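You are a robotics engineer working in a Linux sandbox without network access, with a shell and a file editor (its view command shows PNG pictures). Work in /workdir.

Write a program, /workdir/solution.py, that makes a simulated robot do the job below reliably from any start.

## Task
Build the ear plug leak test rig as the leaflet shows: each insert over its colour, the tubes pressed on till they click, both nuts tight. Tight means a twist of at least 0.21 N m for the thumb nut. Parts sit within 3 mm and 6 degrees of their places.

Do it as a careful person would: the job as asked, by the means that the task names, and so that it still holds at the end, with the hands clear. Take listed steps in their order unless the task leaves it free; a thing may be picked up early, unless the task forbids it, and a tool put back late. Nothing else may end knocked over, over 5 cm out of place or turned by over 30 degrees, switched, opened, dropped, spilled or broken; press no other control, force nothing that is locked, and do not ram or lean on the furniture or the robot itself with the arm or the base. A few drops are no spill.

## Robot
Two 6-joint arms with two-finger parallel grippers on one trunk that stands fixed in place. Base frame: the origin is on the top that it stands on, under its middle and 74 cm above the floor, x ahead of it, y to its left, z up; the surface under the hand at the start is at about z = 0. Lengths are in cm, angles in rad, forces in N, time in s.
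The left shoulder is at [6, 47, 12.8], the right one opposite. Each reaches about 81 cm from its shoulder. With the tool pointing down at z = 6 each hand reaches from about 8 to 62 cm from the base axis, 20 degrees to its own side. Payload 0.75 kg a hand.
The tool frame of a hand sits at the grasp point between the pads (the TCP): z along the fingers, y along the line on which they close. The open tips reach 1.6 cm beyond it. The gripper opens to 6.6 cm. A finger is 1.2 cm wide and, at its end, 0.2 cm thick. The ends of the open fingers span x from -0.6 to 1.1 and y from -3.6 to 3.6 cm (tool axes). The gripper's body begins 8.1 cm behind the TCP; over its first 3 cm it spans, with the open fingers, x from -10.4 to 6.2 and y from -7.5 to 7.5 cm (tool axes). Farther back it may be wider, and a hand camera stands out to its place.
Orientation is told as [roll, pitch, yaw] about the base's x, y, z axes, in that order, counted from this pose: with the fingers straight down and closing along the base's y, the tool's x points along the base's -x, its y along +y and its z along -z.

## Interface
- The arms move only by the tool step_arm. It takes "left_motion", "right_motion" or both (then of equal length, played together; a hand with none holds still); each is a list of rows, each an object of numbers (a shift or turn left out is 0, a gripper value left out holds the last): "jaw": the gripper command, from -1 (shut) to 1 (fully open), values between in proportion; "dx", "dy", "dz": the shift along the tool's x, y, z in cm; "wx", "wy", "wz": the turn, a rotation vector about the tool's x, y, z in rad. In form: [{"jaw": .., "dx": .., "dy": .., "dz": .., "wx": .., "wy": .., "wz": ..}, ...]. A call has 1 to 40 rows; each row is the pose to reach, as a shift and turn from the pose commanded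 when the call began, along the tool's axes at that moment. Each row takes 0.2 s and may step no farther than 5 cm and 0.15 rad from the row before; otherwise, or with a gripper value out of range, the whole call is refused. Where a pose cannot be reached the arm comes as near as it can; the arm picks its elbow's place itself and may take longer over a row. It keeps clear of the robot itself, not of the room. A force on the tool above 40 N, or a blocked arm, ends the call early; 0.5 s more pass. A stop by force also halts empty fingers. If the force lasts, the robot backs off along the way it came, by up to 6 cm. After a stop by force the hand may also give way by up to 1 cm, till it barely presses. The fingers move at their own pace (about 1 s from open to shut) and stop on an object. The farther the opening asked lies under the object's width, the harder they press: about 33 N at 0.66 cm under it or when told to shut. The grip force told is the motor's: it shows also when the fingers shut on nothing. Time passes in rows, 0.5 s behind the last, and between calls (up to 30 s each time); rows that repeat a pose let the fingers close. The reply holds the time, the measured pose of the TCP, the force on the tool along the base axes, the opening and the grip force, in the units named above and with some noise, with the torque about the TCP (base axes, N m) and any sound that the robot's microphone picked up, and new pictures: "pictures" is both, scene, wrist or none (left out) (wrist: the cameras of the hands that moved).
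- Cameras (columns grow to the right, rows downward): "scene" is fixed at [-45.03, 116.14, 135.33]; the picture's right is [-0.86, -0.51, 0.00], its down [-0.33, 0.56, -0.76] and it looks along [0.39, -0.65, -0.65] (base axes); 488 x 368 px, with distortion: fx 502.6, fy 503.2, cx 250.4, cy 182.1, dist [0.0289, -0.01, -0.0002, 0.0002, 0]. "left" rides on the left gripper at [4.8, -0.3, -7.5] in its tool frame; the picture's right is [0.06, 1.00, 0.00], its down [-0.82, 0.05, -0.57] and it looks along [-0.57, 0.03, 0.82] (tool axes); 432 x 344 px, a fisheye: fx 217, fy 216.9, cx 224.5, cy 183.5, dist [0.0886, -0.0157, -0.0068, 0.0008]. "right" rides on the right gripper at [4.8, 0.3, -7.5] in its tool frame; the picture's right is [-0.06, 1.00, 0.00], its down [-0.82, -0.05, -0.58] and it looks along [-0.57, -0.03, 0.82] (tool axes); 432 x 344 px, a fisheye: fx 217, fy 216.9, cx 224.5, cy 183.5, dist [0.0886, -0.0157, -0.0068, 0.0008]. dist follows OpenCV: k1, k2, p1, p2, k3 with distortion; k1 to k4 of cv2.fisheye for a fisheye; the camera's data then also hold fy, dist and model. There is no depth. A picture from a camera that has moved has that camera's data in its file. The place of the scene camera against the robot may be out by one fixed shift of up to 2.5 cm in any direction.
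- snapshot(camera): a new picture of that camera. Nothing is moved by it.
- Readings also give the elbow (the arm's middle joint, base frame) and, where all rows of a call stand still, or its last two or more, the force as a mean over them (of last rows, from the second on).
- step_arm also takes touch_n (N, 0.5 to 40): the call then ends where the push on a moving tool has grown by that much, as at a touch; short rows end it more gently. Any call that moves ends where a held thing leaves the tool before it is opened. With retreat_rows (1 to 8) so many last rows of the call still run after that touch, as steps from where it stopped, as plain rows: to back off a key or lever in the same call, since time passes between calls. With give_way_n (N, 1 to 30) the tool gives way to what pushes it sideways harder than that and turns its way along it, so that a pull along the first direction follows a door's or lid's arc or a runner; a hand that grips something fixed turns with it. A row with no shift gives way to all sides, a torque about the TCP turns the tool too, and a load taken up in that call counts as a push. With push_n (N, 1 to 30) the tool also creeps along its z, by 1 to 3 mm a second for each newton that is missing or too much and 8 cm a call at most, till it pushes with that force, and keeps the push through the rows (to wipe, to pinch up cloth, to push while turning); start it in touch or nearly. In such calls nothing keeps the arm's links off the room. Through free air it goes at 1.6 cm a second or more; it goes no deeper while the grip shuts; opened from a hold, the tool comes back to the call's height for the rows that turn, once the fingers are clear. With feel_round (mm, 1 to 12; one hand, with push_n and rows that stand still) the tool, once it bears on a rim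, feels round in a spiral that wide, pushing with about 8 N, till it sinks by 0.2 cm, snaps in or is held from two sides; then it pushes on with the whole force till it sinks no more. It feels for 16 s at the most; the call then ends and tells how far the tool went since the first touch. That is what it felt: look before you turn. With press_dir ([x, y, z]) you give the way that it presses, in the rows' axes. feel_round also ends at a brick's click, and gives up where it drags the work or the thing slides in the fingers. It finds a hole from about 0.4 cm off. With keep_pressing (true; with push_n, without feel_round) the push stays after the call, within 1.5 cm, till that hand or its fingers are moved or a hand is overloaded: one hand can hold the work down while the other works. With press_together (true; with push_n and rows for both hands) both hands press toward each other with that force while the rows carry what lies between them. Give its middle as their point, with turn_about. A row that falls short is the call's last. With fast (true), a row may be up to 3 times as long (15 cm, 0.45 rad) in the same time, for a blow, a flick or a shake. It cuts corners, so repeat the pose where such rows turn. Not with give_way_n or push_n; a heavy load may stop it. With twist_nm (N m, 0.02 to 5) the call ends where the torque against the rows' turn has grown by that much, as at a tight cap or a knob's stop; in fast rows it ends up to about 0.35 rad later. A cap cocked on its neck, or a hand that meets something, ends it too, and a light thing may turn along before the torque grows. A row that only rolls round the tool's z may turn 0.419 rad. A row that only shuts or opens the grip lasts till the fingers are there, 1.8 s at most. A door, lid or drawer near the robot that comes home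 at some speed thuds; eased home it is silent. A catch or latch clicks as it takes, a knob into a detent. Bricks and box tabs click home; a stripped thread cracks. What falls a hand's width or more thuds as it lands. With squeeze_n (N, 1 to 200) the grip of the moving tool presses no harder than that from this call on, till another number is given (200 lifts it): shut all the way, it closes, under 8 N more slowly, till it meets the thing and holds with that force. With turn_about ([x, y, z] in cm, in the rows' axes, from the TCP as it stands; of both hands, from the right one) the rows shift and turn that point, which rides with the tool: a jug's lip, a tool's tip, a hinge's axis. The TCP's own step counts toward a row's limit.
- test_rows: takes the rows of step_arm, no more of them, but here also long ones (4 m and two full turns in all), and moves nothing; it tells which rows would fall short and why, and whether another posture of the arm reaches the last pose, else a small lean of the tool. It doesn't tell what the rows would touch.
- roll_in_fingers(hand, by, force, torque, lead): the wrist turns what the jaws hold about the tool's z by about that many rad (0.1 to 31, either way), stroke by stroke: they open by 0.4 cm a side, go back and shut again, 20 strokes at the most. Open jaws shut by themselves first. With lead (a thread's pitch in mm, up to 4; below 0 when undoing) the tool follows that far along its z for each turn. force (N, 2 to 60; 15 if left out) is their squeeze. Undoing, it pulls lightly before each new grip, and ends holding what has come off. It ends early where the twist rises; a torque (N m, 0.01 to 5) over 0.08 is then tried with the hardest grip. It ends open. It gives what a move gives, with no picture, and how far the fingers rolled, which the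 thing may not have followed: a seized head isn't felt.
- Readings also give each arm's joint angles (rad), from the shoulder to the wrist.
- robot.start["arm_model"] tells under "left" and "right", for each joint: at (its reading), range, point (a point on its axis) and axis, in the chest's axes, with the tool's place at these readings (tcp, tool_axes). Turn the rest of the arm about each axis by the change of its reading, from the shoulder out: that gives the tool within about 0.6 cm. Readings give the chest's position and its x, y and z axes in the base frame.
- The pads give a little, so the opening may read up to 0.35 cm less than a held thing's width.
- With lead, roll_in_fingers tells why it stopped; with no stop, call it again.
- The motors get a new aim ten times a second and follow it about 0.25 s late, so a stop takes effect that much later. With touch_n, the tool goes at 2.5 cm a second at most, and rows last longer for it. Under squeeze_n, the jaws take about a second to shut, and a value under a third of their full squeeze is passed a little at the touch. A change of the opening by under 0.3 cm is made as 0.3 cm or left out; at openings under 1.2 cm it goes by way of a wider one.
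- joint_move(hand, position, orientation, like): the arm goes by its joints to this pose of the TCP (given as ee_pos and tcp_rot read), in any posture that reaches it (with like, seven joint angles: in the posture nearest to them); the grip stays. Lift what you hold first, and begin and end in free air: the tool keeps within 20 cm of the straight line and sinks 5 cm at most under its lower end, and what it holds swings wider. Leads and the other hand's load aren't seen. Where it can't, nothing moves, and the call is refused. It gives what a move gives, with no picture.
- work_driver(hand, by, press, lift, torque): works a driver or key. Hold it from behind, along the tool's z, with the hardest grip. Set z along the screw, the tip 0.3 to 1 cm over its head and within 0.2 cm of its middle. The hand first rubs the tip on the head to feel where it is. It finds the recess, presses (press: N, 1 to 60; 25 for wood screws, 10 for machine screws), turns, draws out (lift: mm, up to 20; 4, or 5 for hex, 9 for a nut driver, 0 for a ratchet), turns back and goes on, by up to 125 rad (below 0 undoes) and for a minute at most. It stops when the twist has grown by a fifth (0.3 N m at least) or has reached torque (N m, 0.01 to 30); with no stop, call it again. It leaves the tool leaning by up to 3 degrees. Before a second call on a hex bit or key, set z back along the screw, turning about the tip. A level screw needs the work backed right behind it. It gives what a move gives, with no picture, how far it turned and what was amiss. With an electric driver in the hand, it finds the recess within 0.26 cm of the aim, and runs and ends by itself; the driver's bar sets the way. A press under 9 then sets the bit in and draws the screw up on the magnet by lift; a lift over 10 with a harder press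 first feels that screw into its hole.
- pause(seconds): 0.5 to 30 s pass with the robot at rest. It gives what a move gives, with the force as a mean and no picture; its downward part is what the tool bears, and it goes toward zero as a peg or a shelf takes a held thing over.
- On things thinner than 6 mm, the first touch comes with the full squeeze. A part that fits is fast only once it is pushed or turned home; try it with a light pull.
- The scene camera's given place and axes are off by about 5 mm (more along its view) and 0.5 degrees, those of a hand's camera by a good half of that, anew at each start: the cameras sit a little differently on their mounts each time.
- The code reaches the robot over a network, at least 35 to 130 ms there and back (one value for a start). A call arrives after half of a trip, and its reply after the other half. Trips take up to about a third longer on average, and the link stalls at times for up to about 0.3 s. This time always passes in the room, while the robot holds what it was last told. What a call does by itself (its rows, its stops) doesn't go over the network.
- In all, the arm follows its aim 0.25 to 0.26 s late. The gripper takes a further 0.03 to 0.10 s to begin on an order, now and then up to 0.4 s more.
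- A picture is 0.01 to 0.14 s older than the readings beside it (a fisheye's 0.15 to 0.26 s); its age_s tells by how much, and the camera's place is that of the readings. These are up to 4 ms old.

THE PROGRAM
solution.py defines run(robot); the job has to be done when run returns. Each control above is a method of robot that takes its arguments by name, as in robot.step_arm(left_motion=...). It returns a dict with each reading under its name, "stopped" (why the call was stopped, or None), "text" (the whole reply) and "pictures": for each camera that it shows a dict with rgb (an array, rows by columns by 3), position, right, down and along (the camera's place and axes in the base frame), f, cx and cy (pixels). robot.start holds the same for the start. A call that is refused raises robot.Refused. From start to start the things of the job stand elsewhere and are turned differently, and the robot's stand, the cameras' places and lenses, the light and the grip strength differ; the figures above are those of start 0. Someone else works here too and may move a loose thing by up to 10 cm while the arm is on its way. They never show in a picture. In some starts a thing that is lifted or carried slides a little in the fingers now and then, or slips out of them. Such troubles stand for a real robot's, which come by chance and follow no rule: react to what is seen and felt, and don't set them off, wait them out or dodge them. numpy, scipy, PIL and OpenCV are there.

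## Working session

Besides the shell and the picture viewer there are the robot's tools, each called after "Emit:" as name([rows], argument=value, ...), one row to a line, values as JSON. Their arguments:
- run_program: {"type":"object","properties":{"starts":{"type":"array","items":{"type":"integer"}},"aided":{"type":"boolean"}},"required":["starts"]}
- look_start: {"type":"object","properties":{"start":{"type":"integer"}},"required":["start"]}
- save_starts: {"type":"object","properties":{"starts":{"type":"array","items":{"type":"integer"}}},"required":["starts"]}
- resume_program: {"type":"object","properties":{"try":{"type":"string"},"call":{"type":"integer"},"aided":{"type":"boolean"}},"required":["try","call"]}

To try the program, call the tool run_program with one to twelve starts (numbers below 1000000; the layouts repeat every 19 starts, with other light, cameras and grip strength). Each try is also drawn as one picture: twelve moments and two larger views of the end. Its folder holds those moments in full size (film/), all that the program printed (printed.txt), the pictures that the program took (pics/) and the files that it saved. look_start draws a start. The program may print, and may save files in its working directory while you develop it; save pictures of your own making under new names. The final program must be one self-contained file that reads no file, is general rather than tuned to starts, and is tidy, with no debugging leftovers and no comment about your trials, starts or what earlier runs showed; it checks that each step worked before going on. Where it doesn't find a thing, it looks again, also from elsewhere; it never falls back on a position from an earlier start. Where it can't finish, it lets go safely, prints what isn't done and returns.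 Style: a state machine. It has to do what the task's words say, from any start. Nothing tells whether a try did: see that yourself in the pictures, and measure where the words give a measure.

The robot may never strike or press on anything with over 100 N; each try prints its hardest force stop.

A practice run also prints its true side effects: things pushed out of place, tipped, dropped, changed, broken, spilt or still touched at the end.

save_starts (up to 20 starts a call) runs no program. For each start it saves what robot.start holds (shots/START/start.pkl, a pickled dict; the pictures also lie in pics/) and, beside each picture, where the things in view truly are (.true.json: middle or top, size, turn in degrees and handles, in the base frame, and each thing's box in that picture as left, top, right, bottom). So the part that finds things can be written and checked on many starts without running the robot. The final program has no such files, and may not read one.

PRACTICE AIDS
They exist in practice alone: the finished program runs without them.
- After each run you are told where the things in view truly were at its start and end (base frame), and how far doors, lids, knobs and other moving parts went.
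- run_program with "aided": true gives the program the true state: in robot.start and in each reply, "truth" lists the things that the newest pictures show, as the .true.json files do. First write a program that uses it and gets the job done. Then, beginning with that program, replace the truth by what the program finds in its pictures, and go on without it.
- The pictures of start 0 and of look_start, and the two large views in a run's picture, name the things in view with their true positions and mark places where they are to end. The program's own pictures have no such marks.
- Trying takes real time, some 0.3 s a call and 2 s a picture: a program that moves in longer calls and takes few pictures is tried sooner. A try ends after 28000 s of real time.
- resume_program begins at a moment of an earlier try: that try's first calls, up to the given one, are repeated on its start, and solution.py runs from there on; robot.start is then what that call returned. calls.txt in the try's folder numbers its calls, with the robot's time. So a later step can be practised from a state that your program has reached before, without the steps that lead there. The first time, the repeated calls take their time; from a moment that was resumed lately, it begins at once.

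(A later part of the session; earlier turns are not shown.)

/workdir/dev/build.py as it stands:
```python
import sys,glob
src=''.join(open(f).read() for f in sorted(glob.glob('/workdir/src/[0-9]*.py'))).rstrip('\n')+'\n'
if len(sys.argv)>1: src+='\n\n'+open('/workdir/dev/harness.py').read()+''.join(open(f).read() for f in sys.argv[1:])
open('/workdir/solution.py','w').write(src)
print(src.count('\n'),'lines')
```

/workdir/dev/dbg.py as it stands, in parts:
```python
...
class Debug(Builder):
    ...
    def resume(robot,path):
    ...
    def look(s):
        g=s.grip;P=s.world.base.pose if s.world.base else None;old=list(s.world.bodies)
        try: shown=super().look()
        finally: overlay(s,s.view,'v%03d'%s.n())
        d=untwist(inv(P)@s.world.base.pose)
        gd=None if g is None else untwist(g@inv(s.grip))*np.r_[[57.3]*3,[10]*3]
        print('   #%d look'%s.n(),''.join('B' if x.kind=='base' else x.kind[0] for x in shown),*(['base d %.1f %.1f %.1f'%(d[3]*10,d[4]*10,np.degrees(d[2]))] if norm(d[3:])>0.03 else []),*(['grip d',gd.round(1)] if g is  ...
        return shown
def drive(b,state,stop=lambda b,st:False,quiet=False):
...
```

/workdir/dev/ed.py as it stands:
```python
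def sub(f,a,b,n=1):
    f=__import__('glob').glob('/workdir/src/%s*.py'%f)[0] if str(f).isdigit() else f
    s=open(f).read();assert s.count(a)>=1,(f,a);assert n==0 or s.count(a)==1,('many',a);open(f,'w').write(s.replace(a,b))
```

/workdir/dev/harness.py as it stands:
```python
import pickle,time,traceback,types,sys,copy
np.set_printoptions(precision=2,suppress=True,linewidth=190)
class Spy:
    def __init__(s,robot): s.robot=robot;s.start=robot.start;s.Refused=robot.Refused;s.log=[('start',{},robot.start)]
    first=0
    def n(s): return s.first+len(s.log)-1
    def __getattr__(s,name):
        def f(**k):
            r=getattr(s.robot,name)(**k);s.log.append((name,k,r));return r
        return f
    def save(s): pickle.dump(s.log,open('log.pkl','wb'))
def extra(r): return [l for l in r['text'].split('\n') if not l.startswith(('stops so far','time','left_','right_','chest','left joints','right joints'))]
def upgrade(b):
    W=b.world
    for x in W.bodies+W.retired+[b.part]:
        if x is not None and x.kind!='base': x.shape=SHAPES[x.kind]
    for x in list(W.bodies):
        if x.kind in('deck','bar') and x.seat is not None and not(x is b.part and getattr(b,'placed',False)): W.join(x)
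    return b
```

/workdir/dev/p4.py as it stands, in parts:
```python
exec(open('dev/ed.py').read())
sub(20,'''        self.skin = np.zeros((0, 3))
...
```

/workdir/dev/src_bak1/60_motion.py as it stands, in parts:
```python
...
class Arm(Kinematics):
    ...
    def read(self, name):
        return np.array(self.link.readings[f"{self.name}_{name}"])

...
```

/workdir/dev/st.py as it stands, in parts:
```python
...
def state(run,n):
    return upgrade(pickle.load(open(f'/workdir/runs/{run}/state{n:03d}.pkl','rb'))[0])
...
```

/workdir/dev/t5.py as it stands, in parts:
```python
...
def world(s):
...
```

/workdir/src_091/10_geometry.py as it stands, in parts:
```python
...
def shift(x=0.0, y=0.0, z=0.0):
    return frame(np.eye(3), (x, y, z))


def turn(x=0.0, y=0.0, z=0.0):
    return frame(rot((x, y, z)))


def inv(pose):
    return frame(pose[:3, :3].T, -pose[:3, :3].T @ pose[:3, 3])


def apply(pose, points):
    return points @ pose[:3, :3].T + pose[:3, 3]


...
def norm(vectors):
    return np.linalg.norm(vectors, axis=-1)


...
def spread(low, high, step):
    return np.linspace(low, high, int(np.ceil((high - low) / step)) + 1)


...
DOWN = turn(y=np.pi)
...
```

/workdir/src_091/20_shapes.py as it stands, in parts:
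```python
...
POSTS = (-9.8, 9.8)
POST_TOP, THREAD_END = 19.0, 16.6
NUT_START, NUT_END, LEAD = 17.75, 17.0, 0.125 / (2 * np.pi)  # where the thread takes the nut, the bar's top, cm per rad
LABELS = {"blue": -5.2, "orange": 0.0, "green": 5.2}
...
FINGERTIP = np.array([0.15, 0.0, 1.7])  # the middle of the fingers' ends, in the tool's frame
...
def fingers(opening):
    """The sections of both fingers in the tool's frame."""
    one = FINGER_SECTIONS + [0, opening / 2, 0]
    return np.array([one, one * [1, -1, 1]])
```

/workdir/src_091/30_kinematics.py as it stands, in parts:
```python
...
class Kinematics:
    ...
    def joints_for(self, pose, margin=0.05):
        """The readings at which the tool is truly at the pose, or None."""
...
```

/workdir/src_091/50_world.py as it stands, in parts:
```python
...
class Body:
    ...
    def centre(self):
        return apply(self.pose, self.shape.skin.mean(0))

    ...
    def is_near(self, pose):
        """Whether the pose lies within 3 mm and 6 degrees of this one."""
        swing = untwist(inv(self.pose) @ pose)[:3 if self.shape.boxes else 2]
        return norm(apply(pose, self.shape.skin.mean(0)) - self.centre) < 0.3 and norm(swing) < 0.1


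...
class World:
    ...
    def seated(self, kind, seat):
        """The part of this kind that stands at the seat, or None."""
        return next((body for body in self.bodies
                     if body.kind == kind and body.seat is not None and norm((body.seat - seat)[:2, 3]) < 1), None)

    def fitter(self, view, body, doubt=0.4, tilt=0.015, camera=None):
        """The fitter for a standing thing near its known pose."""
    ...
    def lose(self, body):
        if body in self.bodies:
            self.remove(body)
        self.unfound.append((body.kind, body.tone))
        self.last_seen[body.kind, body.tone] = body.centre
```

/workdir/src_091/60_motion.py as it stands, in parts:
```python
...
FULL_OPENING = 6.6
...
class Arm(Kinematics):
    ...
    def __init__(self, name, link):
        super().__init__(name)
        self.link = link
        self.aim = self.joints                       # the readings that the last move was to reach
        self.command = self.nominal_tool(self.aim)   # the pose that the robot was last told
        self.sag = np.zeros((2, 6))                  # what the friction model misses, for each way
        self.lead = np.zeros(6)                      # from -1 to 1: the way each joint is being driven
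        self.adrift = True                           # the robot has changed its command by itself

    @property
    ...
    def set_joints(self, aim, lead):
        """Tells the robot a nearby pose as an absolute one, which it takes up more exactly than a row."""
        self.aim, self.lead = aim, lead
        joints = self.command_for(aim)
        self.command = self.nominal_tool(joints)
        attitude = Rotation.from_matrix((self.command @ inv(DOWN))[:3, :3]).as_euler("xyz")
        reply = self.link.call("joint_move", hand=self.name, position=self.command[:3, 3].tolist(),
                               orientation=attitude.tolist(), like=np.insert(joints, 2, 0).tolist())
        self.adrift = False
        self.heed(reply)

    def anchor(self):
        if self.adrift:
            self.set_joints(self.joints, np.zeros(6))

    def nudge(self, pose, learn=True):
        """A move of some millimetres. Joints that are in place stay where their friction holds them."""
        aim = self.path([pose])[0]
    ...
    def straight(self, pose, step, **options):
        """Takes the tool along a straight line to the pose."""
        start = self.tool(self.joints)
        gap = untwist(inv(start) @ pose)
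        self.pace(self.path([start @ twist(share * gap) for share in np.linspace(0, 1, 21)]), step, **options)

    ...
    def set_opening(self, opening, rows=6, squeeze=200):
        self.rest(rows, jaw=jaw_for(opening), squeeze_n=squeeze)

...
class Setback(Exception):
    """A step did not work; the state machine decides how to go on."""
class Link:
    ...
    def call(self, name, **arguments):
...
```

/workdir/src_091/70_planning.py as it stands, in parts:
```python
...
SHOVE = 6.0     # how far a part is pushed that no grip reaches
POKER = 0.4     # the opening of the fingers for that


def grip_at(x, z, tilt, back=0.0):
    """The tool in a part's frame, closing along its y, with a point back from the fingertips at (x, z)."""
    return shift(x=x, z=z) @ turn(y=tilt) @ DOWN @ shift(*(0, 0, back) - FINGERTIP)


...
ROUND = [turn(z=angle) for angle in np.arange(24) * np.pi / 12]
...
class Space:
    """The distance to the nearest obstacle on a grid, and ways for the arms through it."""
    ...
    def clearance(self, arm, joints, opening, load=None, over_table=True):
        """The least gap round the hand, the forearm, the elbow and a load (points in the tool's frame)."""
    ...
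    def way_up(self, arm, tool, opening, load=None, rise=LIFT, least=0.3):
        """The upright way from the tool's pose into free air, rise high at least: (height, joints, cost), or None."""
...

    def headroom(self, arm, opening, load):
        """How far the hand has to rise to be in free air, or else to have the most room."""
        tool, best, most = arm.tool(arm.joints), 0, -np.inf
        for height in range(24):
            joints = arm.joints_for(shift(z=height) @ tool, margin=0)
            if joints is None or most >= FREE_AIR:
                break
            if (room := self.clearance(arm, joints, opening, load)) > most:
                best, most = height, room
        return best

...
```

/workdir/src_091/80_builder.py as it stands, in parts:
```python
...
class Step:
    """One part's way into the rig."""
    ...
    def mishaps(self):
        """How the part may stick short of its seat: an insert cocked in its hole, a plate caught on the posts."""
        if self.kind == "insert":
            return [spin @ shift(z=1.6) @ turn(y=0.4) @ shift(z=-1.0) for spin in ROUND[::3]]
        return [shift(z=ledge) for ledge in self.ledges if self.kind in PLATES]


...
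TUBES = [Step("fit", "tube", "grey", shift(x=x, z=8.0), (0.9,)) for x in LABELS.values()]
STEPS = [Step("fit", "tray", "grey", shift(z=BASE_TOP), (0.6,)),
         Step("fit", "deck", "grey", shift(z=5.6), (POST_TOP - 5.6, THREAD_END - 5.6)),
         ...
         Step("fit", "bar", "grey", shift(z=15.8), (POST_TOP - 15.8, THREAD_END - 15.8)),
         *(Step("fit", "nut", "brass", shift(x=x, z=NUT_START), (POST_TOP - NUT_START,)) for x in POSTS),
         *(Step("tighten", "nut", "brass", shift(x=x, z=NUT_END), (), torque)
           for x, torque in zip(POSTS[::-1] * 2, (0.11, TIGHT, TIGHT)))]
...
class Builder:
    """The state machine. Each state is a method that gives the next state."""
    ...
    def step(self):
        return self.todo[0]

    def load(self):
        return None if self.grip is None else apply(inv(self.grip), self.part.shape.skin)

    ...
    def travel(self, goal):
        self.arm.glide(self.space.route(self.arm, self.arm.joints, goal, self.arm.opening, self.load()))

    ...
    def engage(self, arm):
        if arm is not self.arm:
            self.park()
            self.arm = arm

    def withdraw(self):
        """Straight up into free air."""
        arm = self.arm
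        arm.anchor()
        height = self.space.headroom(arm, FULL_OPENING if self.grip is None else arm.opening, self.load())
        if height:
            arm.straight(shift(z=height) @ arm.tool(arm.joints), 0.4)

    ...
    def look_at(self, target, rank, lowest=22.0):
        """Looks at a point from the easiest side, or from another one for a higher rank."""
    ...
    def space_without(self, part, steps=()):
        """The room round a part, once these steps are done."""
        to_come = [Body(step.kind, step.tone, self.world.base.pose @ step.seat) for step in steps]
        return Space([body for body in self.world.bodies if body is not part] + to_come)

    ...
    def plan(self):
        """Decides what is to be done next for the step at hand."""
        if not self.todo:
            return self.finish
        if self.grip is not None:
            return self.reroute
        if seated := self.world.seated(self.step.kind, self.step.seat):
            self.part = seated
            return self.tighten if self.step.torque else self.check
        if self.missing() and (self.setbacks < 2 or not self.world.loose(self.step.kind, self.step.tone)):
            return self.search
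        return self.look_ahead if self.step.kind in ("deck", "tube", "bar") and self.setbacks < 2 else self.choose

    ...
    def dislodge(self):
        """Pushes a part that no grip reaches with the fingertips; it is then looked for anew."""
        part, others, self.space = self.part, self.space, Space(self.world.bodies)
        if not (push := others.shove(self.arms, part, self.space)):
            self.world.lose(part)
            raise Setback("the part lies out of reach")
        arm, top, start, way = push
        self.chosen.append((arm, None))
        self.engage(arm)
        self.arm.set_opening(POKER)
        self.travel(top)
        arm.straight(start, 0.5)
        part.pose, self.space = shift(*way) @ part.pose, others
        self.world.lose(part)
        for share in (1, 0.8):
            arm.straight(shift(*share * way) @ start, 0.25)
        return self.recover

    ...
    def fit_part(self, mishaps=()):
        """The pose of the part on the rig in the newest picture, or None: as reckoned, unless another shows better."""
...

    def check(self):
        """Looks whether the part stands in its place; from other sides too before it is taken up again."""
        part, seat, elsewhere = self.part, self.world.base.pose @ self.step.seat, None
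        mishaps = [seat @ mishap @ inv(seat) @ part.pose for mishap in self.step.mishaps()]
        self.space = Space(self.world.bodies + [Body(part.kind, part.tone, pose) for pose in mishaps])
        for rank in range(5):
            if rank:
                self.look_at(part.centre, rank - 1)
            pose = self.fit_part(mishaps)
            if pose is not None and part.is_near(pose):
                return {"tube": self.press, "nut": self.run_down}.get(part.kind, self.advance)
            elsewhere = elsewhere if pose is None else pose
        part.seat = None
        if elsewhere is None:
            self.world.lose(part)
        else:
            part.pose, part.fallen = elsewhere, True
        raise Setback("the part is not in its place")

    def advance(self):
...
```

```bash
cd /workdir && cat > /tmp/e.py <<'E'
exec(open('dev/ed.py').read())
sub(80,'''        """How the part may stick short of its seat: an insert cocked in its hole, a plate caught on the posts."""
        if self.kind == "insert":
            return [spin @ shift(z=1.6) @ turn(y=0.4) @ shift(z=-1.0) for spin in ROUND[::3]]
''','''        """How the part may stick short of its seat: an insert cocked, a tube aslant, a plate caught on the posts."""
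        if self.kind == "insert":
            return [spin @ shift(z=1.6) @ turn(y=0.4) @ shift(z=-1.0) for spin in ROUND[::3]]
        if self.verb == "straighten":
            return [spin @ shift(1.9, 0, -1.2) @ turn(y=0.22) @ shift(-1.9, 0, 1.2) for spin in ROUND[::3]]
''')
sub(80,'''STEPS = [Step("fit", "tray"''','''NUTS = [Step("fit", "nut", "brass", shift(x=x, z=NUT_START), (POST_TOP - NUT_START,)) for x in POSTS]
UPRIGHTS = [Step("straighten", "tube", "grey", shift(x=x, z=7.8), ()) for x in sorted(LABELS.values(), key=abs)]
STEPS = [Step("fit", "tray"''')
sub(80,'''         *(Step("fit", "nut", "brass", shift(x=x, z=NUT_START), (POST_TOP - NUT_START,)) for x in POSTS),
''','''         # A jolt from the work on a nut may tip a tube, which the bar then holds aslant.
         *(step for nut in NUTS for step in (nut, *map(replace, UPRIGHTS))),
''')
sub(80,'''            return self.tighten if self.step.torque else self.check
''','''            return {"tighten": self.tighten, "straighten": self.straighten}.get(self.step.verb, self.check)
''')
sub(80,'''    def check(self):
        """Looks whether the part stands in its place; from other sides too before it is taken up again."""
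        part, seat, elsewhere = self.part, self.world.base.pose @ self.step.seat, None
        mishaps = [seat @ mishap @ inv(seat) @ part.pose for mishap in self.step.mishaps()]
        self.space = Space(self.world.bodies + [Body(part.kind, part.tone, pose) for pose in mishaps])
        for rank in range(5):
            if rank:
                self.look_at(part.centre, rank - 1)
            pose = self.fit_part(mishaps)
            if pose is not None and part.is_near(pose):
                return {"tube": self.press, "nut": self.run_down}.get(part.kind, self.advance)
            elsewhere = elsewhere if pose is None else pose
        part.seat = None
        if elsewhere is None:
            self.world.lose(part)
        else:
            part.pose, part.fallen = elsewhere, True
        raise Setback("the part is not in its place")
''','''    def examine(self, target):
        """The pose of the part on the rig, or None. Unless it shows in its place, other sides are tried too."""
        part, seat, elsewhere = self.part, self.world.base.pose @ self.step.seat, None
        mishaps = [seat @ mishap @ inv(seat) @ part.pose for mishap in self.step.mishaps()]
        self.space = Space(self.world.bodies + [Body(part.kind, part.tone, pose) for pose in mishaps])
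        for rank in range(5):
            if rank:
                self.look_at(target, rank - 1)
            pose = self.fit_part(mishaps)
            if pose is not None and part.is_near(pose):
                return pose
            elsewhere = elsewhere if pose is None else pose
        return elsewhere

    def check(self):
        """Goes on if the part stands in its place; else it is to be taken up again."""
        part, pose = self.part, self.examine(self.part.centre)
        if pose is not None and part.is_near(pose):
            return {"tube": self.press, "nut": self.run_down}.get(part.kind, self.advance)
        part.seat = None
        if pose is None:
            self.world.lose(part)
        else:
            part.pose, part.fallen = pose, True
        raise Setback("the part is not in its place")

    def straighten(self):
        """Looks under the bar; pushes a tube that leans there upright, with a fingertip on either side of its middle."""
        pose = self.examine((self.world.base.pose @ self.step.seat)[:3, 3])
        lean = np.zeros(2) if pose is None else pose[:2, 2] * np.sign(pose[2, 2])
        if norm(lean) < 0.09:
            return self.advance
        seat = self.world.base.pose @ self.step.seat
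        arm, top, start, end = self.space_without(self.part).prod(self.arms, seat, lean, self.space)
        self.engage(arm)
        arm.set_opening(FORK)
        self.travel(top)
        arm.straight(start, 0.5)
        arm.straight(end, 0.1)
        arm.straight(start, 0.3)
        raise Setback("the tube stood aslant")
''')
sub(70,'''POKER = 0.4     # the opening of the fingers for that
''','''POKER = 0.4     # the opening of the fingers for that
FORK = 1.8      # their opening to push a tube upright
''')
sub(70,'''    def headroom(self''','''    def prod(self, arms, seat, lean, with_tube):
        """How to push a leaning tube upright from beside the bar: (arm, joints above, start, end)."""
        options = []
        for arm, spin, tilt in itertools.product(arms, ROUND, np.radians([-55, -45, -35, 35, 45, 55])):
            out = np.sign(tilt) * (seat @ spin)[:3, 0]
            end = seat @ spin @ grip_at(np.sign(tilt) * (1.3 + 0.55 * np.cos(tilt)), 5.0, tilt)
            start, facing = shift(*3.2 * out) @ end, out[:2] @ lean / norm(lean)
            if facing > 0.5 and (down := with_tube.way_up(arm, start, FORK)):
                joints = arm.joints_for(end)
                if joints is not None and self.clearance(arm, joints, FORK, over_table=False) > 0.25:
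                    options.append((down[2] - 10 * facing, arm, down[1], start, end))
        if not options:
            raise Setback("no hand reaches the tube that leans")
        return min(options, key=lambda option: option[0])[1:]

    def headroom(self''')
sub(60,'''        reply = self.link.call("joint_move", hand''','''        self.adrift = True
        reply = self.link.call("joint_move", hand''')
sub(60,'''    def anchor(self):
        if self.adrift:
            self.set_joints(self.joints, np.zeros(6))
''','''    def anchor(self):
        """Sets the command anew if it is not known. Close to itself the robot refuses that; then it has to wait."""
        if self.adrift:
            with suppress(Setback):
                self.set_joints(self.joints, np.zeros(6))
''')
E
python /tmp/e.py; sed -n 1,22p src/10_geometry.py; for n in 153 155 158 160 163; do echo $n $(grep -A3 "run_down" runs/086_start$n/log.txt | grep "^#" | head -3 | cut -c1-40 | tr '\n' ' ') ; grep -n " plan fit the nut at x = 9.8" runs/086_start$n/log.txt | head -1; done
```

```text
"""Builds the ear plug leak test rig: tray, deck, inserts, tubes, clamp bar, thumb nuts.

The hand cameras fit outline models of the parts; the same fits calibrate both arms. Every part
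goes through one state machine: find, plan, grasp, carry, seat, release, check.
Lengths are in cm, angles in rad, forces in N. Poses are 4 x 4 matrices in the base frame.
"""
import copy
import itertools
import re
from collections import Counter
from dataclasses import dataclass, field, replace
from typing import NamedTuple

import cv2
import numpy as np
from scipy.ndimage import map_coordinates
from scipy.sparse.csgraph import dijkstra
from scipy.spatial.transform import Rotation


# ---------------------------------------------------------------------------------- geometry

153 #615 t1594/1837 run_down fit the nut at #722 t1811/2096 run_down fit the nut at
317:#685 t1727/2001 plan fit the nut at x = 9.8
155 #537 t1344/1658 run_down fit the nut at #665 t1627/1985 run_down fit the nut at
282:#607 t1474/1821 plan fit the nut at x = 9.8
158 #510 t1288/1526 run_down fit the nut at #650 t1638/1933 run_down fit the nut at
252:#564 t1404/1697 plan fit the nut at x = 9.8
160 #535 t1383/1662 run_down fit the nut at #633 t1589/1916 run_down fit the nut at
266:#601 t1513/1837 plan fit the nut at x = 9.8
163 #450 t1146/1379 run_down fit the nut at #567 t1415/1698 run_down fit the nut at
224:#502 t1261/1543 plan fit the nut at x = 9.8
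```

```bash
cd /workdir && python - <<'E'
exec(open('dev/ed.py').read())
sub(10,"from dataclasses import","from contextlib import suppress\nfrom dataclasses import")
E
cat > dev/x21.py <<'E'
CASES=(('086_start163',502,0.0,1),('086_start158',564,5.2,-1),('086_start155',607,0.0,-1))
def truth(robot):
    T=robot.snapshot(camera='scene').get('truth',[])
    print('  TRUTH',[(t['name'][-4:],t['centre'],t['tilt']) for t in T if t['name'] in('water tube','clamp bar','leak rig base')])
_fp=Builder.fit_part
def fit_part(b,mishaps=()):
    p=_fp(b,mishaps);f=b.world.fitter(b.view,b.part,0.1).run()
    print('     fit n %d m %.2f'%(f.count,f.matched),None if p is None else ((inv(b.world.base.pose)@p)[:2,2]*np.sign(p[2,2])*57).round(0),p is not None and b.part.is_near(p))
    return p
Builder.fit_part=fit_part
def run(robot):
    def miss(c):
        L=pickle.load(open('/workdir/runs/%s/log.pkl'%c[0],'rb'));r=L[c[1]][2]
        return abs(r['time']-robot.start['time'])+sum(norm(np.subtract(r[k],robot.start[k])) for k in ('left_ee_pos','right_ee_pos'))
    run,n,x,side=min(CASES,key=miss)
    b,st=Debug.resume(robot,'/workdir/runs/%s/state%03d.pkl'%(run,n))
    b.todo=STEPS[-10:]
    drive(b,b.plan,lambda b,st:len(b.todo)<8)
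    b.part=b.world.seated('tube',shift(x=x,z=7.8));seat=b.world.base.pose@shift(x=x,z=7.8);b.space=Space(b.world.bodies)
    for side in (side,-side):
        try: arm,top,start,end=b.space_without(b.part).prod(b.arms,seat,side*seat[:2,1],b.space);break
        except Setback: print('no prod',side)
    b.engage(arm);arm.set_opening(FORK);b.travel(top);arm.straight(shift(z=-2.2)@start,0.5)
    arm.straight(shift(*-1.15*side*seat[:3,1]+(0,0,-2.2))@end,0.1);truth(robot);arm.straight(shift(z=-2.2)@start,0.3);b.withdraw();truth(robot)
    b.arm.set_opening(FULL_OPENING);b.look()
    b.todo=STEPS[-10:]
    drive(b,b.plan,lambda b,st:len(b.todo)<8 or b.setbacks>2);truth(robot)
E
python dev/build.py dev/dbg.py dev/x21.py
```

```text
2397 lines
```

Emit:
resume_program(try="086_start163", call=502, aided=true)

```text
start 163: the program ran to its end; ended at 1513 s after 66 calls; force stops 0; side effects: none; picture: runs/098_start163/film.png
truly, at the start (base frame, cm): leak rig base middle [27.5, -0.9, 9.5], turned -86.0 degrees; drip tray middle [17.5, -4.0, 1.3], turned -90.0 degrees; deck plate middle [23.8, 20.7, 0.5], turned 160.0 degrees; canal insert middle [25.2, -18.2, 2.2], turned -79.0 degrees; canal insert middle [35.9, -23.7, 2.2], turned -121.0 degrees; canal insert middle [41.4, 30.0, 2.2], turned -80.0 degrees; clamp bar middle [28.1, -40.0, 0.6], turned -20.0 degrees; water tube middle [9.0, -23.4, 1.5], turned -176.0 degrees; water tube middle [7.1, -10.4, 1.5], turned -50.0 degrees; water tube middle [37.9, 0.6, 1.5], turned 176.0 degrees; thumb nut middle [19.2, 33.7, 0.8], turned 57.0 degrees; thumb nut middle [10.2, -2.8, 0.8], turned 1.0 degrees; teal swim shirt middle [28.3, 62.0, 3.0], its own corners (two of the hem, then the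 upper outer ends) [[20.6, 64.1, 0.2], [27.2, 59.1, 0.5], [27.1, 53.4, 0.1], [22.8, 70.9, 0.1]], the middle of its top edge [38.2, 59.5, 0.9], 18% lying open; leak rig leaflet middle [53.8, -11.1, 13.3], turned -95.0 degrees
truly, at the end (base frame, cm): leak rig base middle [27.5, -0.8, 9.5], turned -86.0 degrees; drip tray middle [27.5, -0.7, 3.0], turned -86.0 degrees; deck plate middle [27.5, -0.8, 6.1], turned 94.0 degrees; canal insert middle [27.2, 4.4, 7.8], turned -7.0 degrees; canal insert middle [27.8, -0.7, 8.0], turned -74.0 degrees; canal insert middle [27.9, -6.0, 7.8], turned -164.0 degrees; clamp bar middle [27.4, -0.8, 16.7], turned 94.0 degrees; water tube middle [28.3, -0.7, 12.0], turned -124.0 degrees; water tube middle [27.2, 4.5, 11.8], turned 33.0 degrees; water tube middle [28.0, -6.0, 11.8], turned -11.0 degrees; thumb nut middle [19.2, 33.7, 0.8], turned 57.0 degrees; thumb nut middle [26.7, 8.9, 17.8], turned 122.0 degrees; leak rig leaflet middle [53.8, -11.1, 13.3], turned -95.0 degrees; teal swim shirt middle [28.3, 62.0, 3.0], its own corners (two of the hem, then the upper outer ends) [[20.6, 64.1, 0.2], [27.2, 59.1, 0.5], [27.1, 53.4, 0.1], [22.8, 70.9, 0.1]], the middle of its top edge [38.2, 59.5, 0.9], 18% lying open
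hten the tube at x = -5.2
#509 t1291/29 straighten straighten the tube at x = -5.2
     fit n 64 m 0.62 [-0. -0.] True
#509 t1291/31 advance straighten the tube at x = -5.2
#509 t1291/31 plan straighten the tube at x = 5.2
#509 t1291/31 straighten straighten the tube at x = 5.2
     fit n 59 m 0.63 [-0. -0.] True
#509 t1291/33 advance straighten the tube at x = 5.2
no prod 1
  TRUTH [('base', [27.5, -0.8, 9.5], 0), (' bar', [27.5, -0.8, 16.7], 2), ('tube', [28.3, -0.7, 12.0], 8), ('tube', [27.2, 4.5, 11.8], 179), ('tube', [28.0, -6.0, 11.8], 1)]
  TRUTH [('base', [27.5, -0.8, 9.5], 0), (' bar', [27.4, -0.8, 16.7], 2), ('tube', [28.3, -0.7, 12.0], 7), ('tube', [27.2, 4.5, 11.8], 179), ('tube', [28.0, -6.0, 11.8], 1)]
   #518 look B
#518 t1336/79 plan straighten the tube at x = 0.0
#518 t1336/79 straighten straighten the tube at x = 0.0
     fit n 76 m 0.49 [-1.  7.] False
   #522 look Bl base d -2.7 1.9 0.2
     fit n 65 m 0.60 [0. 6.] False
   #526 look Bl base d 0.1 -1.7 -0.6
     fit n 53 m 0.09 None False
   #530 look Bl base d -3.3 -2.4 0.1
     fit n 44 m 0.16 None False
   #533 look Bl
     fit n 44 m 0.05 [2. 8.] False
SETBACK Setback (straighten the tube at x = 0.0): no hand reaches the tube that leans
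#533 t1395/131 recover straighten the tube at x = 0.0
   #535 look Bl
#535 t1401/135 plan straighten the tube at x = 0.0
#535 t1401/135 straighten straighten the tube at x = 0.0
     fit n 55 m 0.22 None False
   #538 look Bl
     fit n 55 m 0.25 [-2. 10.] False
   #542 look Bl base d 3.3 2.2 -0.0
     fit n 51 m 0.10 None False
   #546 look Bl base d -3.2 -2.2 0.1
     fit n 55 m 0.25 [-1. 10.] False
   #549 look Bl
     fit n 55 m 0.25 [1. 8.] False
SETBACK Setback (straighten the tube at x = 0.0): no hand reaches the tube that leans
#549 t1452/176 recover straighten the tube at x = 0.0
   #551 look Bl
#551 t1459/180 plan straighten the tube at x = 0.0
#551 t1459/180 straighten straighten the tube at x = 0.0
     fit n 56 m 0.34 [-0. 10.] False
   #554 look Bl base d 0.2 0.4 -0.1
     fit n 44 m 0.07 None False
   #558 look Bl base d 2.8 2.1 0.0
     fit n 54 m 0.15 None False
   #562 look Bl base d -2.9 -2.2 -0.0
     fit n 44 m 0.14 None False
   #565 look Bl
     fit n 54 m 0.28 None False
SETBACK Setback (straighten the tube at x = 0.0): no hand reaches the tube that leans
  TRUTH [('base', [27.5, -0.8, 9.5], 0), (' bar', [27.4, -0.8, 16.7], 2), ('tube', [28.3, -0.7, 12.0], 7), ('tube', [27.2, 4.5, 11.8], 179), ('tube', [28.0, -6.0, 11.8], 1)]
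```

```bash
cd /workdir; cat dev/q7.py | head -30; sed -n 1,88p src/30_kinematics.py | grep -n "LIMIT\|def joints_for" -A3 | head -50; ls runs/098_start163 | grep state | tr '\n' ' '
```

```text
exec(open('/workdir/dev/q6.py').read().split("if __name__=='__main__':\n  for run")[0])
def at(run,n):
    s=max(x for x,_ in states(run) if x<n);b=state(run,s);v=viewof(b,run,n);b.link.readings.update(logof(run)[n][2]);b.view=v;b.arm=v.arm
    if b.grip is not None: b.measure_grip(v)
    return b,v
def desc(f): return 'n%d m%.2f w%.2f c%.2f'%(f.count,f.matched,f.weakest,f.coloured)
67:    def joints_for(self, pose, margin=0.05):
68-        """The readings at which the tool is truly at the pose, or None."""
69-        joints = self.nominal_joints(inv(self.root()) @ pose)
70-        if joints is None:
state502.pkl state509.pkl state518.pkl state533.pkl state535.pkl state549.pkl state551.pkl state565.pkl 
```

```bash
cd /workdir && python dev/build.py dev/dbg.py >/dev/null; sed -n 1,20p src/30_kinematics.py | cut -c1-160; sed -n 45,88p src/30_kinematics.py; cat > dev/q13.py <<'E'
exec(open('/workdir/dev/q7.py').read())
b=state('098_start163',518)
part=b.world.seated('tube',shift(z=7.8));seat=b.world.base.pose@shift(z=7.8)
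sp=Space([x for x in b.world.bodies if x is not part])
for arm in b.arms:
  for t in (20,25,30,35,45):
    row=[]
    for phi in range(-75,76,25):
        n=0;c=-9
        for psi in range(0,360,30):
            T=seat@turn(z=np.pi/2)@shift(2.0,0,4.0)@turn(z=np.radians(phi))@turn(y=np.radians(t))@turn(z=np.radians(psi))@DOWN@shift(*-FINGERTIP)
            j=arm.joints_for(T);j2=arm.joints_for(shift(3,0,7)@T)
            if j is not None and j2 is not None: n+=1;c=max(c,sp.clearance(arm,j,POKER,over_table=False))
        row.append('%2d/%4.1f'%(n,c))
    print(arm.name,t,*row)
E
python dev/q13.py
```

```text
# -------------------------------------------------------------------------------- kinematics

UPPER_ARM, FOREARM, HAND_LENGTH = np.array([5.96, 0.0, 30.0]), 30.0, 19.97
JOINT_LOW = np.array([-3.05, -1.81, 0.035, -3.05, 0.12, -3.05])
JOINT_HIGH = np.array([3.05, 1.22, 3.1, 3.05, 2.199, 3.05])
# Expected size of the errors: six joint offsets, the camera's mount, the shoulder's place.
CALIBRATION_SIGMA = np.array([0.02, 0.012, 0.012, 0.05, 0.04, 0.04,
                              0.006, 0.006, 0.006, 0.3, 0.3, 0.45,
                              0.002, 0.002, 0.002, 0.5, 0.3, 0.3])


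class Kinematics:
    """One arm: where its readings say it is, and where it truly is after calibration."""

    def __init__(self, name):
        self.name = name
        self.side = 1 if name == "left" else -1
        self.shoulder = np.array([6.0, 47.0 * self.side, 12.8])
        self.errors = np.zeros(18)
        self.mounts = []  # the camera's place on the tool, as each picture gave it
        cosine = (wrist @ wrist - upper ** 2 - FOREARM ** 2) / (2 * upper * FOREARM)
        if abs(cosine) > 1:
            return None
        elbow, bearing = np.arccos(cosine), np.arctan2(wrist[1], wrist[0])
        lean = np.arctan2(np.hypot(*wrist[:2]), wrist[2]) - np.arctan2(FOREARM * np.sin(elbow), upper + FOREARM * cosine)
        rest = (rot((0, 0, bearing)) @ rot((0, lean + elbow, 0))).T @ pose[:3, :3]
        hand = -self.side
        return np.array([hand * bearing, lean - bend, elbow + bend, hand * np.arctan2(rest[1, 2], rest[0, 2]),
                         np.arccos(np.clip(rest[2, 2], -1, 1)), hand * np.arctan2(rest[2, 1], -rest[2, 0])])

    def root(self):
        return shift(*self.shoulder) @ twist(self.errors[12:])

    def mount(self):
        return twist(np.mean(self.mounts, axis=0)) @ twist(self.errors[6:12])

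    def true_links(self, joints):
        return self.root() @ np.array(self.links(joints + self.errors[:6]))

    def tool(self, joints):
        return self.true_links(joints)[-1]

    def joints_for(self, pose, margin=0.05):
        """The readings at which the tool is truly at the pose, or None."""
        joints = self.nominal_joints(inv(self.root()) @ pose)
        if joints is None:
            return None
        joints = joints - self.errors[:6]
        inside = np.all(joints > JOINT_LOW + margin) and np.all(joints < JOINT_HIGH - margin)
        return joints if inside and joints[2] > 0.3 + margin else None

    def jacobian(self, links):
        """The hand's twist in the base frame for a turn of each joint."""
        about = np.array([2, 1, 1, 2, 1, 2])
        axes = links[np.arange(6), :3, about] * np.where(about == 2, -self.side, 1)[:, None]
        return np.c_[axes, np.cross(links[:6, :3, 3], axes)].T

    def camera(self, joints, mount):
        """The camera's pose, and its twist in the base frame for each calibration value."""
        links = self.true_links(joints)
        pose = links[-1] @ mount @ twist(self.errors[6:12])
        return pose, np.hstack([self.jacobian(links), adjoint(pose), adjoint(self.root())])


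left 20  0/-9.0  0/-9.0  0/-9.0  0/-9.0  0/-9.0 11/-0.4 12/-0.4
left 25  0/-9.0  0/-9.0  0/-9.0  0/-9.0  0/-9.0 12/-0.3 12/-0.4
left 30  0/-9.0  0/-9.0  0/-9.0  0/-9.0  0/-9.0 12/-0.2 11/-0.4
left 35  0/-9.0  0/-9.0  0/-9.0  0/-9.0  0/-9.0 11/-0.0 11/-0.4
left 45  0/-9.0  0/-9.0  0/-9.0  0/-9.0  3/ 1.0 11/ 0.4 11/-0.4
right 20 11/-0.4 12/-0.4  0/-9.0  0/-9.0  0/-9.0  0/-9.0  0/-9.0
right 25 11/-0.4 11/-0.3  0/-9.0  0/-9.0  0/-9.0  0/-9.0  0/-9.0
right 30 11/-0.4 11/-0.2  0/-9.0  0/-9.0  0/-9.0  0/-9.0  0/-9.0
right 35 11/-0.4 11/-0.0  0/-9.0  0/-9.0  0/-9.0  0/-9.0  0/-9.0
right 45 11/-0.4 11/ 0.4  0/-9.0  0/-9.0  0/-9.0  0/-9.0  0/-9.0
```

```bash
cd /workdir && cat > /tmp/e.py <<'E'
exec(open('dev/ed.py').read())
s=open('src/70_planning.py').read()
a=s.index('    def prod(');z=s.index('    def headroom(')
s=s[:a]+'''    def prod(self, arms, seat, lean, with_tube):
        """How to push a leaning tube upright from beside the bar: (arm, joints above, start, end)."""
        options, bearing = [], np.arctan2(lean[1], lean[0])
        for side, tilt, spin in itertools.product(spread(-1, 1, 0.25), (0.6, 0.8, 1.0), ROUND[::6]):
            tool = shift(z=5.0) @ turn(z=side) @ turn(y=tilt) @ spin @ DOWN @ shift(*-FINGERTIP)
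            x, y, _ = apply(tool, fingers(POKER).reshape(-1, 3)).T
            touch = (np.sqrt(1.6 ** 2 - y[abs(y) < 1.6] ** 2) - x[abs(y) < 1.6]).max()
            for arm, veer in itertools.product(arms, spread(-1, 1, 0.5)):
                start, end = (shift(*seat[:3, 3]) @ turn(z=bearing + veer) @ shift(touch + gap) @ tool for gap in (3, 0))
                joints = arm.joints_for(end)
                if joints is not None and self.clearance(arm, joints, POKER, over_table=False) > 0.45:
                    if down := with_tube.way_up(arm, start, POKER, rise=2.0):
                        options.append((down[2] + 5 * abs(veer) + 0.5 * abs(side), arm, down[1], start, end))
        if not options:
            raise Setback("no hand reaches the tube that leans")
        return min(options, key=lambda option: option[0])[1:]

'''+s[z:]
s=s.replace("FORK = 1.8      # their opening to push a tube upright\n","")
open('src/70_planning.py','w').write(s)
sub(80,"arm.set_opening(FORK)","arm.set_opening(POKER)")
sub(80,'''pushes a tube that leans there upright, with a fingertip on either side of its middle."""''','''a tube that leans there is pushed upright with the fingertips, and looked at again."""''')
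E
python /tmp/e.py; grep -n "def spread" -A4 src/10_geometry.py; python dev/build.py dev/dbg.py >/dev/null; cat > dev/q13.py <<'E'
exec(open('/workdir/dev/q7.py').read())
for run,n in (('086_start163',502),('086_start158',564),('086_start155',607),('086_start160',601),('086_start153',685)):
  b=state(run,n);print(run,b.world.base.centre.round(0))
  for x in (-5.2,0,5.2):
    part=b.world.seated('tube',shift(x=x,z=7.8));seat=b.world.base.pose@shift(x=x,z=7.8)
    step=[s for s in UPRIGHTS if s.seat[0,3]==x][0]
    sp=Space([x for x in b.world.bodies if x is not part]);full=Space(b.world.bodies+[Body('tube','grey',seat@m) for m in step.mishaps()]);row=[];t0=time.time()
    for a in (90,-90,45,-135,0):
        lean=(seat@turn(z=np.radians(a)))[:2,0]
        try:
            arm,top,start,end=sp.prod(b.arms,seat,lean,full);d=(start-end)[:2,3]/3
            row.append('%s veer %.0f tilt %.0f'%(arm.name[0],np.degrees(np.arccos(min(d@lean,1))),np.degrees(np.arccos(-end[2,2]))))
        except Setback: row.append('-')
    print('  ',x,row,'%.1fs'%((time.time()-t0)/5))
E
python dev/q13.py
```

```text
76:def spread(low, high, step):
77-    return np.linspace(low, high, int(np.ceil((high - low) / step)) + 1)
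78-
79-
80-def box_skin(low, high, step):
086_start163 [27. -1.  7.]
   -5.2 ['l veer 0 tilt 57', 'r veer 0 tilt 34', 'l veer 29 tilt 46', 'l veer 0 tilt 57', 'r veer 57 tilt 57'] 1.1s
   0 ['r veer 0 tilt 57', 'r veer 0 tilt 34', 'r veer 29 tilt 57', 'l veer 29 tilt 57', 'r veer 57 tilt 57'] 1.1s
   5.2 ['r veer 0 tilt 57', 'r veer 0 tilt 46', 'r veer 0 tilt 57', 'r veer 0 tilt 57', 'r veer 57 tilt 57'] 1.1s
086_start158 [ 34. -14.   7.]
   -5.2 ['r veer 0 tilt 34', 'l veer 0 tilt 57', 'r veer 0 tilt 57', 'l veer 29 tilt 57', 'l veer 57 tilt 57'] 0.6s
   0 ['r veer 0 tilt 46', 'l veer 0 tilt 46', 'r veer 29 tilt 46', 'l veer 0 tilt 57', 'l veer 57 tilt 57'] 0.9s
   5.2 ['r veer 0 tilt 46', 'l veer 0 tilt 46', 'r veer 29 tilt 57', 'l veer 0 tilt 57', 'l veer 57 tilt 57'] 0.8s
086_start155 [27. -7.  7.]
   -5.2 ['l veer 0 tilt 57', 'r veer 0 tilt 34', 'r veer 29 tilt 57', 'r veer 29 tilt 46', 'r veer 57 tilt 57'] 1.0s
   0 ['r veer 0 tilt 57', 'r veer 0 tilt 46', 'r veer 0 tilt 57', 'r veer 0 tilt 57', 'r veer 57 tilt 57'] 1.0s
   5.2 ['r veer 0 tilt 46', 'r veer 0 tilt 46', 'r veer 0 tilt 57', 'r veer 0 tilt 46', 'r veer 57 tilt 46'] 1.0s
086_start160 [32. -6.  7.]
   -5.2 ['l veer 0 tilt 57', 'r veer 0 tilt 46', 'l veer 29 tilt 57', 'r veer 0 tilt 57', 'r veer 57 tilt 57'] 1.0s
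   0 ['r veer 0 tilt 57', 'l veer 0 tilt 46', 'r veer 29 tilt 57', 'l veer 0 tilt 57', 'r veer 57 tilt 57'] 1.0s
   5.2 ['r veer 0 tilt 57', 'r veer 0 tilt 46', 'r veer 29 tilt 57', 'l veer 0 tilt 57', 'r veer 57 tilt 46'] 0.9s
086_start153 [36. -2.  7.]
   -5.2 ['-', 'l veer 0 tilt 46', '-', 'l veer 0 tilt 57', 'l veer 57 tilt 57'] 0.9s
   0 ['r veer 0 tilt 57', 'r veer 0 tilt 46', 'r veer 57 tilt 57', 'l veer 0 tilt 57', 'r veer 57 tilt 57'] 0.9s
   5.2 ['r veer 0 tilt 57', 'r veer 0 tilt 46', 'r veer 29 tilt 57', 'l veer 0 tilt 57', 'r veer 57 tilt 57'] 0.9s
```

```bash
cd /workdir && python - <<'E'
s=open('dev/x21.py').read()
s=s.replace("FORK","POKER").replace("-1.15*side","-1.3*side").replace("    drive(b,b.plan,lambda b,st:len(b.todo)<8)\n","    drive(b,b.plan,lambda b,st:len(b.todo)<8,quiet=True);print(*[l for l in open('log.txt') if 'fit n' in l or 'look' in l])\n")
s=s.replace("('086_start163',502,0.0,1)","('086_start163',502,0.0,-1)")
s=s.replace("    for side in (side,-side):","    Debug.verbose=True\n    for side in (side,-side):")
open('dev/x21.py','w').write(s)
E
python dev/build.py dev/dbg.py dev/x21.py
```

```text
2399 lines
```

Emit:
resume_program(try="086_start163", call=502, aided=true)

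```text
start 163: the program ran to its end; ended at 1330 s after 18 calls; force stops 0; side effects: none; picture: runs/099_start163/film.png
truly, at the start (base frame, cm): leak rig base middle [27.5, -0.9, 9.5], turned -86.0 degrees; drip tray middle [17.5, -4.0, 1.3], turned -90.0 degrees; deck plate middle [23.8, 20.7, 0.5], turned 160.0 degrees; canal insert middle [25.2, -18.2, 2.2], turned -79.0 degrees; canal insert middle [35.9, -23.7, 2.2], turned -121.0 degrees; canal insert middle [41.4, 30.0, 2.2], turned -80.0 degrees; clamp bar middle [28.1, -40.0, 0.6], turned -20.0 degrees; water tube middle [9.0, -23.4, 1.5], turned -176.0 degrees; water tube middle [7.1, -10.4, 1.5], turned -50.0 degrees; water tube middle [37.9, 0.6, 1.5], turned 176.0 degrees; thumb nut middle [19.2, 33.7, 0.8], turned 57.0 degrees; thumb nut middle [10.2, -2.8, 0.8], turned 1.0 degrees; teal swim shirt middle [28.3, 62.0, 3.0], its own corners (two of the hem, then the upper outer ends) [[20.6, 64.1, 0.2], [27.2, 59.1, 0.5], [27.1, 53.4, 0.1], [22.8, 70.9, 0.1]], the middle of its top edge [38.2, 59.5, 0.9], 18% lying open; leak rig leaflet middle [53.8, -11.1, 13.3], turned -95.0 degrees
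truly, at the end (base frame, cm): leak rig base middle [27.5, -0.8, 9.5], turned -86.0 degrees; drip tray middle [27.5, -0.7, 3.0], turned -86.0 degrees; deck plate middle [27.5, -0.8, 6.1], turned 94.0 degrees; canal insert middle [27.2, 4.4, 7.8], turned -7.0 degrees; canal insert middle [27.6, -0.8, 7.8], turned -71.0 degrees; canal insert middle [27.9, -6.0, 7.8], turned -164.0 degrees; clamp bar middle [27.4, -0.8, 16.5], turned 94.0 degrees; water tube middle [27.7, -0.8, 11.8], turned -122.0 degrees; water tube middle [27.2, 4.4, 11.8], turned 33.0 degrees; water tube middle [27.9, -6.0, 11.8], turned -11.0 degrees; thumb nut middle [19.2, 33.7, 0.8], turned 57.0 degrees; thumb nut middle [26.7, 8.9, 17.8], turned 122.0 degrees; teal swim shirt middle [28.3, 62.0, 3.0], its own corners (two of the hem, then the upper outer ends) [[20.6, 64.1, 0.2], [27.2, 59.1, 0.5], [27.1, 53.4, 0.1], [22.8, 70.9, 0.1]], the middle of its top edge [38.2, 59.5, 0.9], 18% lying open; leak rig leaflet middle [53.8, -11.1, 13.3], turned -95.0 degrees
left 7 real 30 s

     fit n 0 m 0.00 None False
    #505 look Bl
      fit n 51 m 0.29 None False
    #509 look Bl
      fit n 70 m 0.61 [-0.  0.] True
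      fit n 64 m 0.67 [-0. -0.] True
      fit n 62 m 0.65 [ 0. -0.] True

   #512 z 12.09 err [-1.3 -0.1  0.6] F [0.7 1.1 2.3] w 0.34
   #514 z 12.09 err [-5.2  2.2 -0.1] F [-3.  -6.6 -0.2] w 0.34
  TRUTH [('base', [27.5, -0.8, 9.5], 0), (' bar', [27.5, -0.8, 16.7], 2), ('tube', [28.1, -0.7, 12.0], 5), ('tube', [27.2, 4.4, 11.8], 180), ('tube', [27.9, -6.0, 11.8], 0)]
   #515 z 12.09 err [ 0.5 -0.6  1.1] F [ 1.3  7.6 -1.5] w 0.34
  TRUTH [('base', [27.5, -0.8, 9.5], 0), (' bar', [27.4, -0.8, 16.5], 1), ('tube', [27.7, -0.8, 11.8], 1), ('tube', [27.2, 4.4, 11.8], 180), ('tube', [27.9, -6.0, 11.8], 0)]
   #517 look Bl
#517 t1327/70 plan straighten the tube at x = 0.0
#517 t1327/70 straighten straighten the tube at x = 0.0
     fit n 92 m 0.93 [-0.  0.] True
#517 t1327/71 advance straighten the tube at x = 0.0
#517 t1327/71 plan straighten the tube at x = -5.2
#517 t1327/71 straighten straighten the tube at x = -5.2
     fit n 36 m 0.94 [-0.  0.] True
#517 t1327/71 advance straighten the tube at x = -5.2
#517 t1327/71 plan straighten the tube at x = 5.2
#517 t1327/71 straighten straighten the tube at x = 5.2
     fit n 42 m 0.90 [0. 0.] True
#517 t1327/72 advance straighten the tube at x = 5.2
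  TRUTH [('base', [27.5, -0.8, 9.5], 0), (' bar', [27.4, -0.8, 16.5], 1), ('tube', [27.7, -0.8, 11.8], 1), ('tube', [27.2, 4.4, 11.8], 180), ('tube', [27.9, -6.0, 11.8], 0)]
```

```bash
cd /workdir && python - <<'E'
exec(open('dev/ed.py').read())
sub(80,'''        arm.straight(end, 0.1)
        arm.straight(start, 0.3)
''','''        for _ in range(3):  # the arm gives way at first
            arm.straight(end, 0.1)
        arm.straight(start, 0.3)
''')
s=open('dev/x21.py').read()
s=s.replace("-1.3*side","-2.0*side").replace("drive(b,b.plan,lambda b,st:len(b.todo)<8,quiet=True);print(*[l for l in open('log.txt') if 'fit n' in l or 'look' in l])","pass")
s=s.replace("@end,0.1);","@end,0.1,learn=False);")
open('dev/x21.py','w').write(s)
E
python dev/build.py dev/dbg.py dev/x21.py
```

```text
2400 lines
```

Emit:
resume_program(try="086_start163", call=502, aided=true)

```text
start 163: the program ran to its end; ended at 1416 s after 38 calls; force stops 0; side effects: none; picture: runs/100_start163/film.png
truly, at the start (base frame, cm): leak rig base middle [27.5, -0.9, 9.5], turned -86.0 degrees; drip tray middle [17.5, -4.0, 1.3], turned -90.0 degrees; deck plate middle [23.8, 20.7, 0.5], turned 160.0 degrees; canal insert middle [25.2, -18.2, 2.2], turned -79.0 degrees; canal insert middle [35.9, -23.7, 2.2], turned -121.0 degrees; canal insert middle [41.4, 30.0, 2.2], turned -80.0 degrees; clamp bar middle [28.1, -40.0, 0.6], turned -20.0 degrees; water tube middle [9.0, -23.4, 1.5], turned -176.0 degrees; water tube middle [7.1, -10.4, 1.5], turned -50.0 degrees; water tube middle [37.9, 0.6, 1.5], turned 176.0 degrees; thumb nut middle [19.2, 33.7, 0.8], turned 57.0 degrees; thumb nut middle [10.2, -2.8, 0.8], turned 1.0 degrees; teal swim shirt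 middle [28.3, 62.0, 3.0], its own corners (two of the hem, then the upper outer ends) [[20.6, 64.1, 0.2], [27.2, 59.1, 0.5], [27.1, 53.4, 0.1], [22.8, 70.9, 0.1]], the middle of its top edge [38.2, 59.5, 0.9], 18% lying open; leak rig leaflet middle [53.8, -11.1, 13.3], turned -95.0 degrees
truly, at the end (base frame, cm): leak rig base middle [27.5, -0.8, 9.5], turned -86.0 degrees; drip tray middle [27.5, -0.7, 3.0], turned -86.0 degrees; deck plate middle [27.5, -0.8, 6.1], turned 94.0 degrees; canal insert middle [27.2, 4.4, 7.8], turned -7.0 degrees; canal insert middle [27.5, -0.8, 7.8], turned -74.0 degrees; canal insert middle [27.9, -6.0, 7.8], turned -164.0 degrees; clamp bar middle [27.5, -0.9, 16.4], turned 94.0 degrees; water tube middle [27.5, -0.8, 11.8], turned -125.0 degrees; water tube middle [27.2, 4.4, 11.8], turned 33.0 degrees; water tube middle [27.9, -6.0, 11.8], turned -11.0 degrees; thumb nut middle [26.7, 8.9, 17.8], turned 122.0 degrees; leak rig leaflet middle [53.8, -11.1, 13.3], turned -95.0 degrees
   #507 z 12.09 err [-0.7  1.5  1.3] F [0.4 0.  1.9] w 0.49
   #509 z 12.09 err [-8.   2.4 -0.4] F [-5.8 -6.5  0.6] w 0.48
  TRUTH [('base', [27.5, -0.8, 9.5], 0), (' bar', [27.5, -0.8, 16.8], 6), ('tube', [28.7, -0.7, 12.1], 11), ('tube', [27.2, 4.4, 11.8], 180), ('tube', [27.9, -6.0, 11.8], 0)]
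   #510 z 12.09 err [-1.5 -0.3  0.4] F [ 1.   8.5 -1.4] w 0.49
  TRUTH [('base', [27.5, -0.8, 9.5], 0), (' bar', [27.5, -0.8, 16.8], 6), ('tube', [28.7, -0.7, 12.1], 11), ('tube', [27.2, 4.4, 11.8], 180), ('tube', [27.9, -6.0, 11.8], 0)]
   #512 look Bl
#512 t1310/58 plan straighten the tube at x = 0.0
#512 t1310/58 straighten straighten the tube at x = 0.0
     fit n 123 m 0.63 [-0. 10.] False
   #515 look Bl
     fit n 70 m 0.34 [ 11. -25.] False
   #519 look l
     fit n 66 m 0.14 None False
   #523 look Bl base d -8.3 -4.0 -0.6
     fit n 44 m 0.07 [2. 9.] False
   #526 look Bl base d -2.6 -1.4 -0.8
     fit n 44 m 0.02 [2. 9.] False
   #530 z 13.72 err [-0.6  0.6 -2.3] F [-1.   0.2  1.2] w 0.41
   #531 z 13.72 err [ 1.1 -0.8 -0.3] F [ 8.4 -6.9 -0.1] w 0.41
   #532 z 13.72 err [ 0.8 -0.5  1.1] F [ 7.7 -5.8 -0.3] w 0.41
   #533 z 13.72 err [-0.   0.4 -0.6] F [1.2 0.3 0.9] w 0.41
   #534 z 13.72 err [-0.6 -1.4 -1.3] F [-9.5  7.1 -0.7] w 0.41
SETBACK Setback (straighten the tube at x = 0.0): the tube stood aslant
#534 t1403/164 recover straighten the tube at x = 0.0
   #535 z 16.59 err [ 0.1 -0.1  2.8] F [-1.2  1.2 -3.3] w 0.41
   #537 look Bl base d 10.2 5.8 1.5
#537 t1410/171 plan straighten the tube at x = 0.0
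#537 t1410/171 straighten straighten the tube at x = 0.0
     fit n 76 m 0.67 [-0. -0.] True
#537 t1410/173 advance straighten the tube at x = 0.0
#537 t1410/173 plan straighten the tube at x = -5.2
#537 t1410/173 straighten straighten the tube at x = -5.2
     fit n 43 m 0.79 [ 0. -0.] True
#537 t1410/174 advance straighten the tube at x = -5.2
#537 t1410/174 plan straighten the tube at x = 5.2
#537 t1410/174 straighten straighten the tube at x = 5.2
     fit n 74 m 0.64 [-0. -0.] True
#537 t1410/177 advance straighten the tube at x = 5.2
  TRUTH [('base', [27.5, -0.8, 9.5], 0), (' bar', [27.5, -0.9, 16.4], 0), ('tube', [27.5, -0.8, 11.8], 0), ('tube', [27.2, 4.4, 11.8], 180), ('tube', [27.9, -6.0, 11.8], 0)]
```

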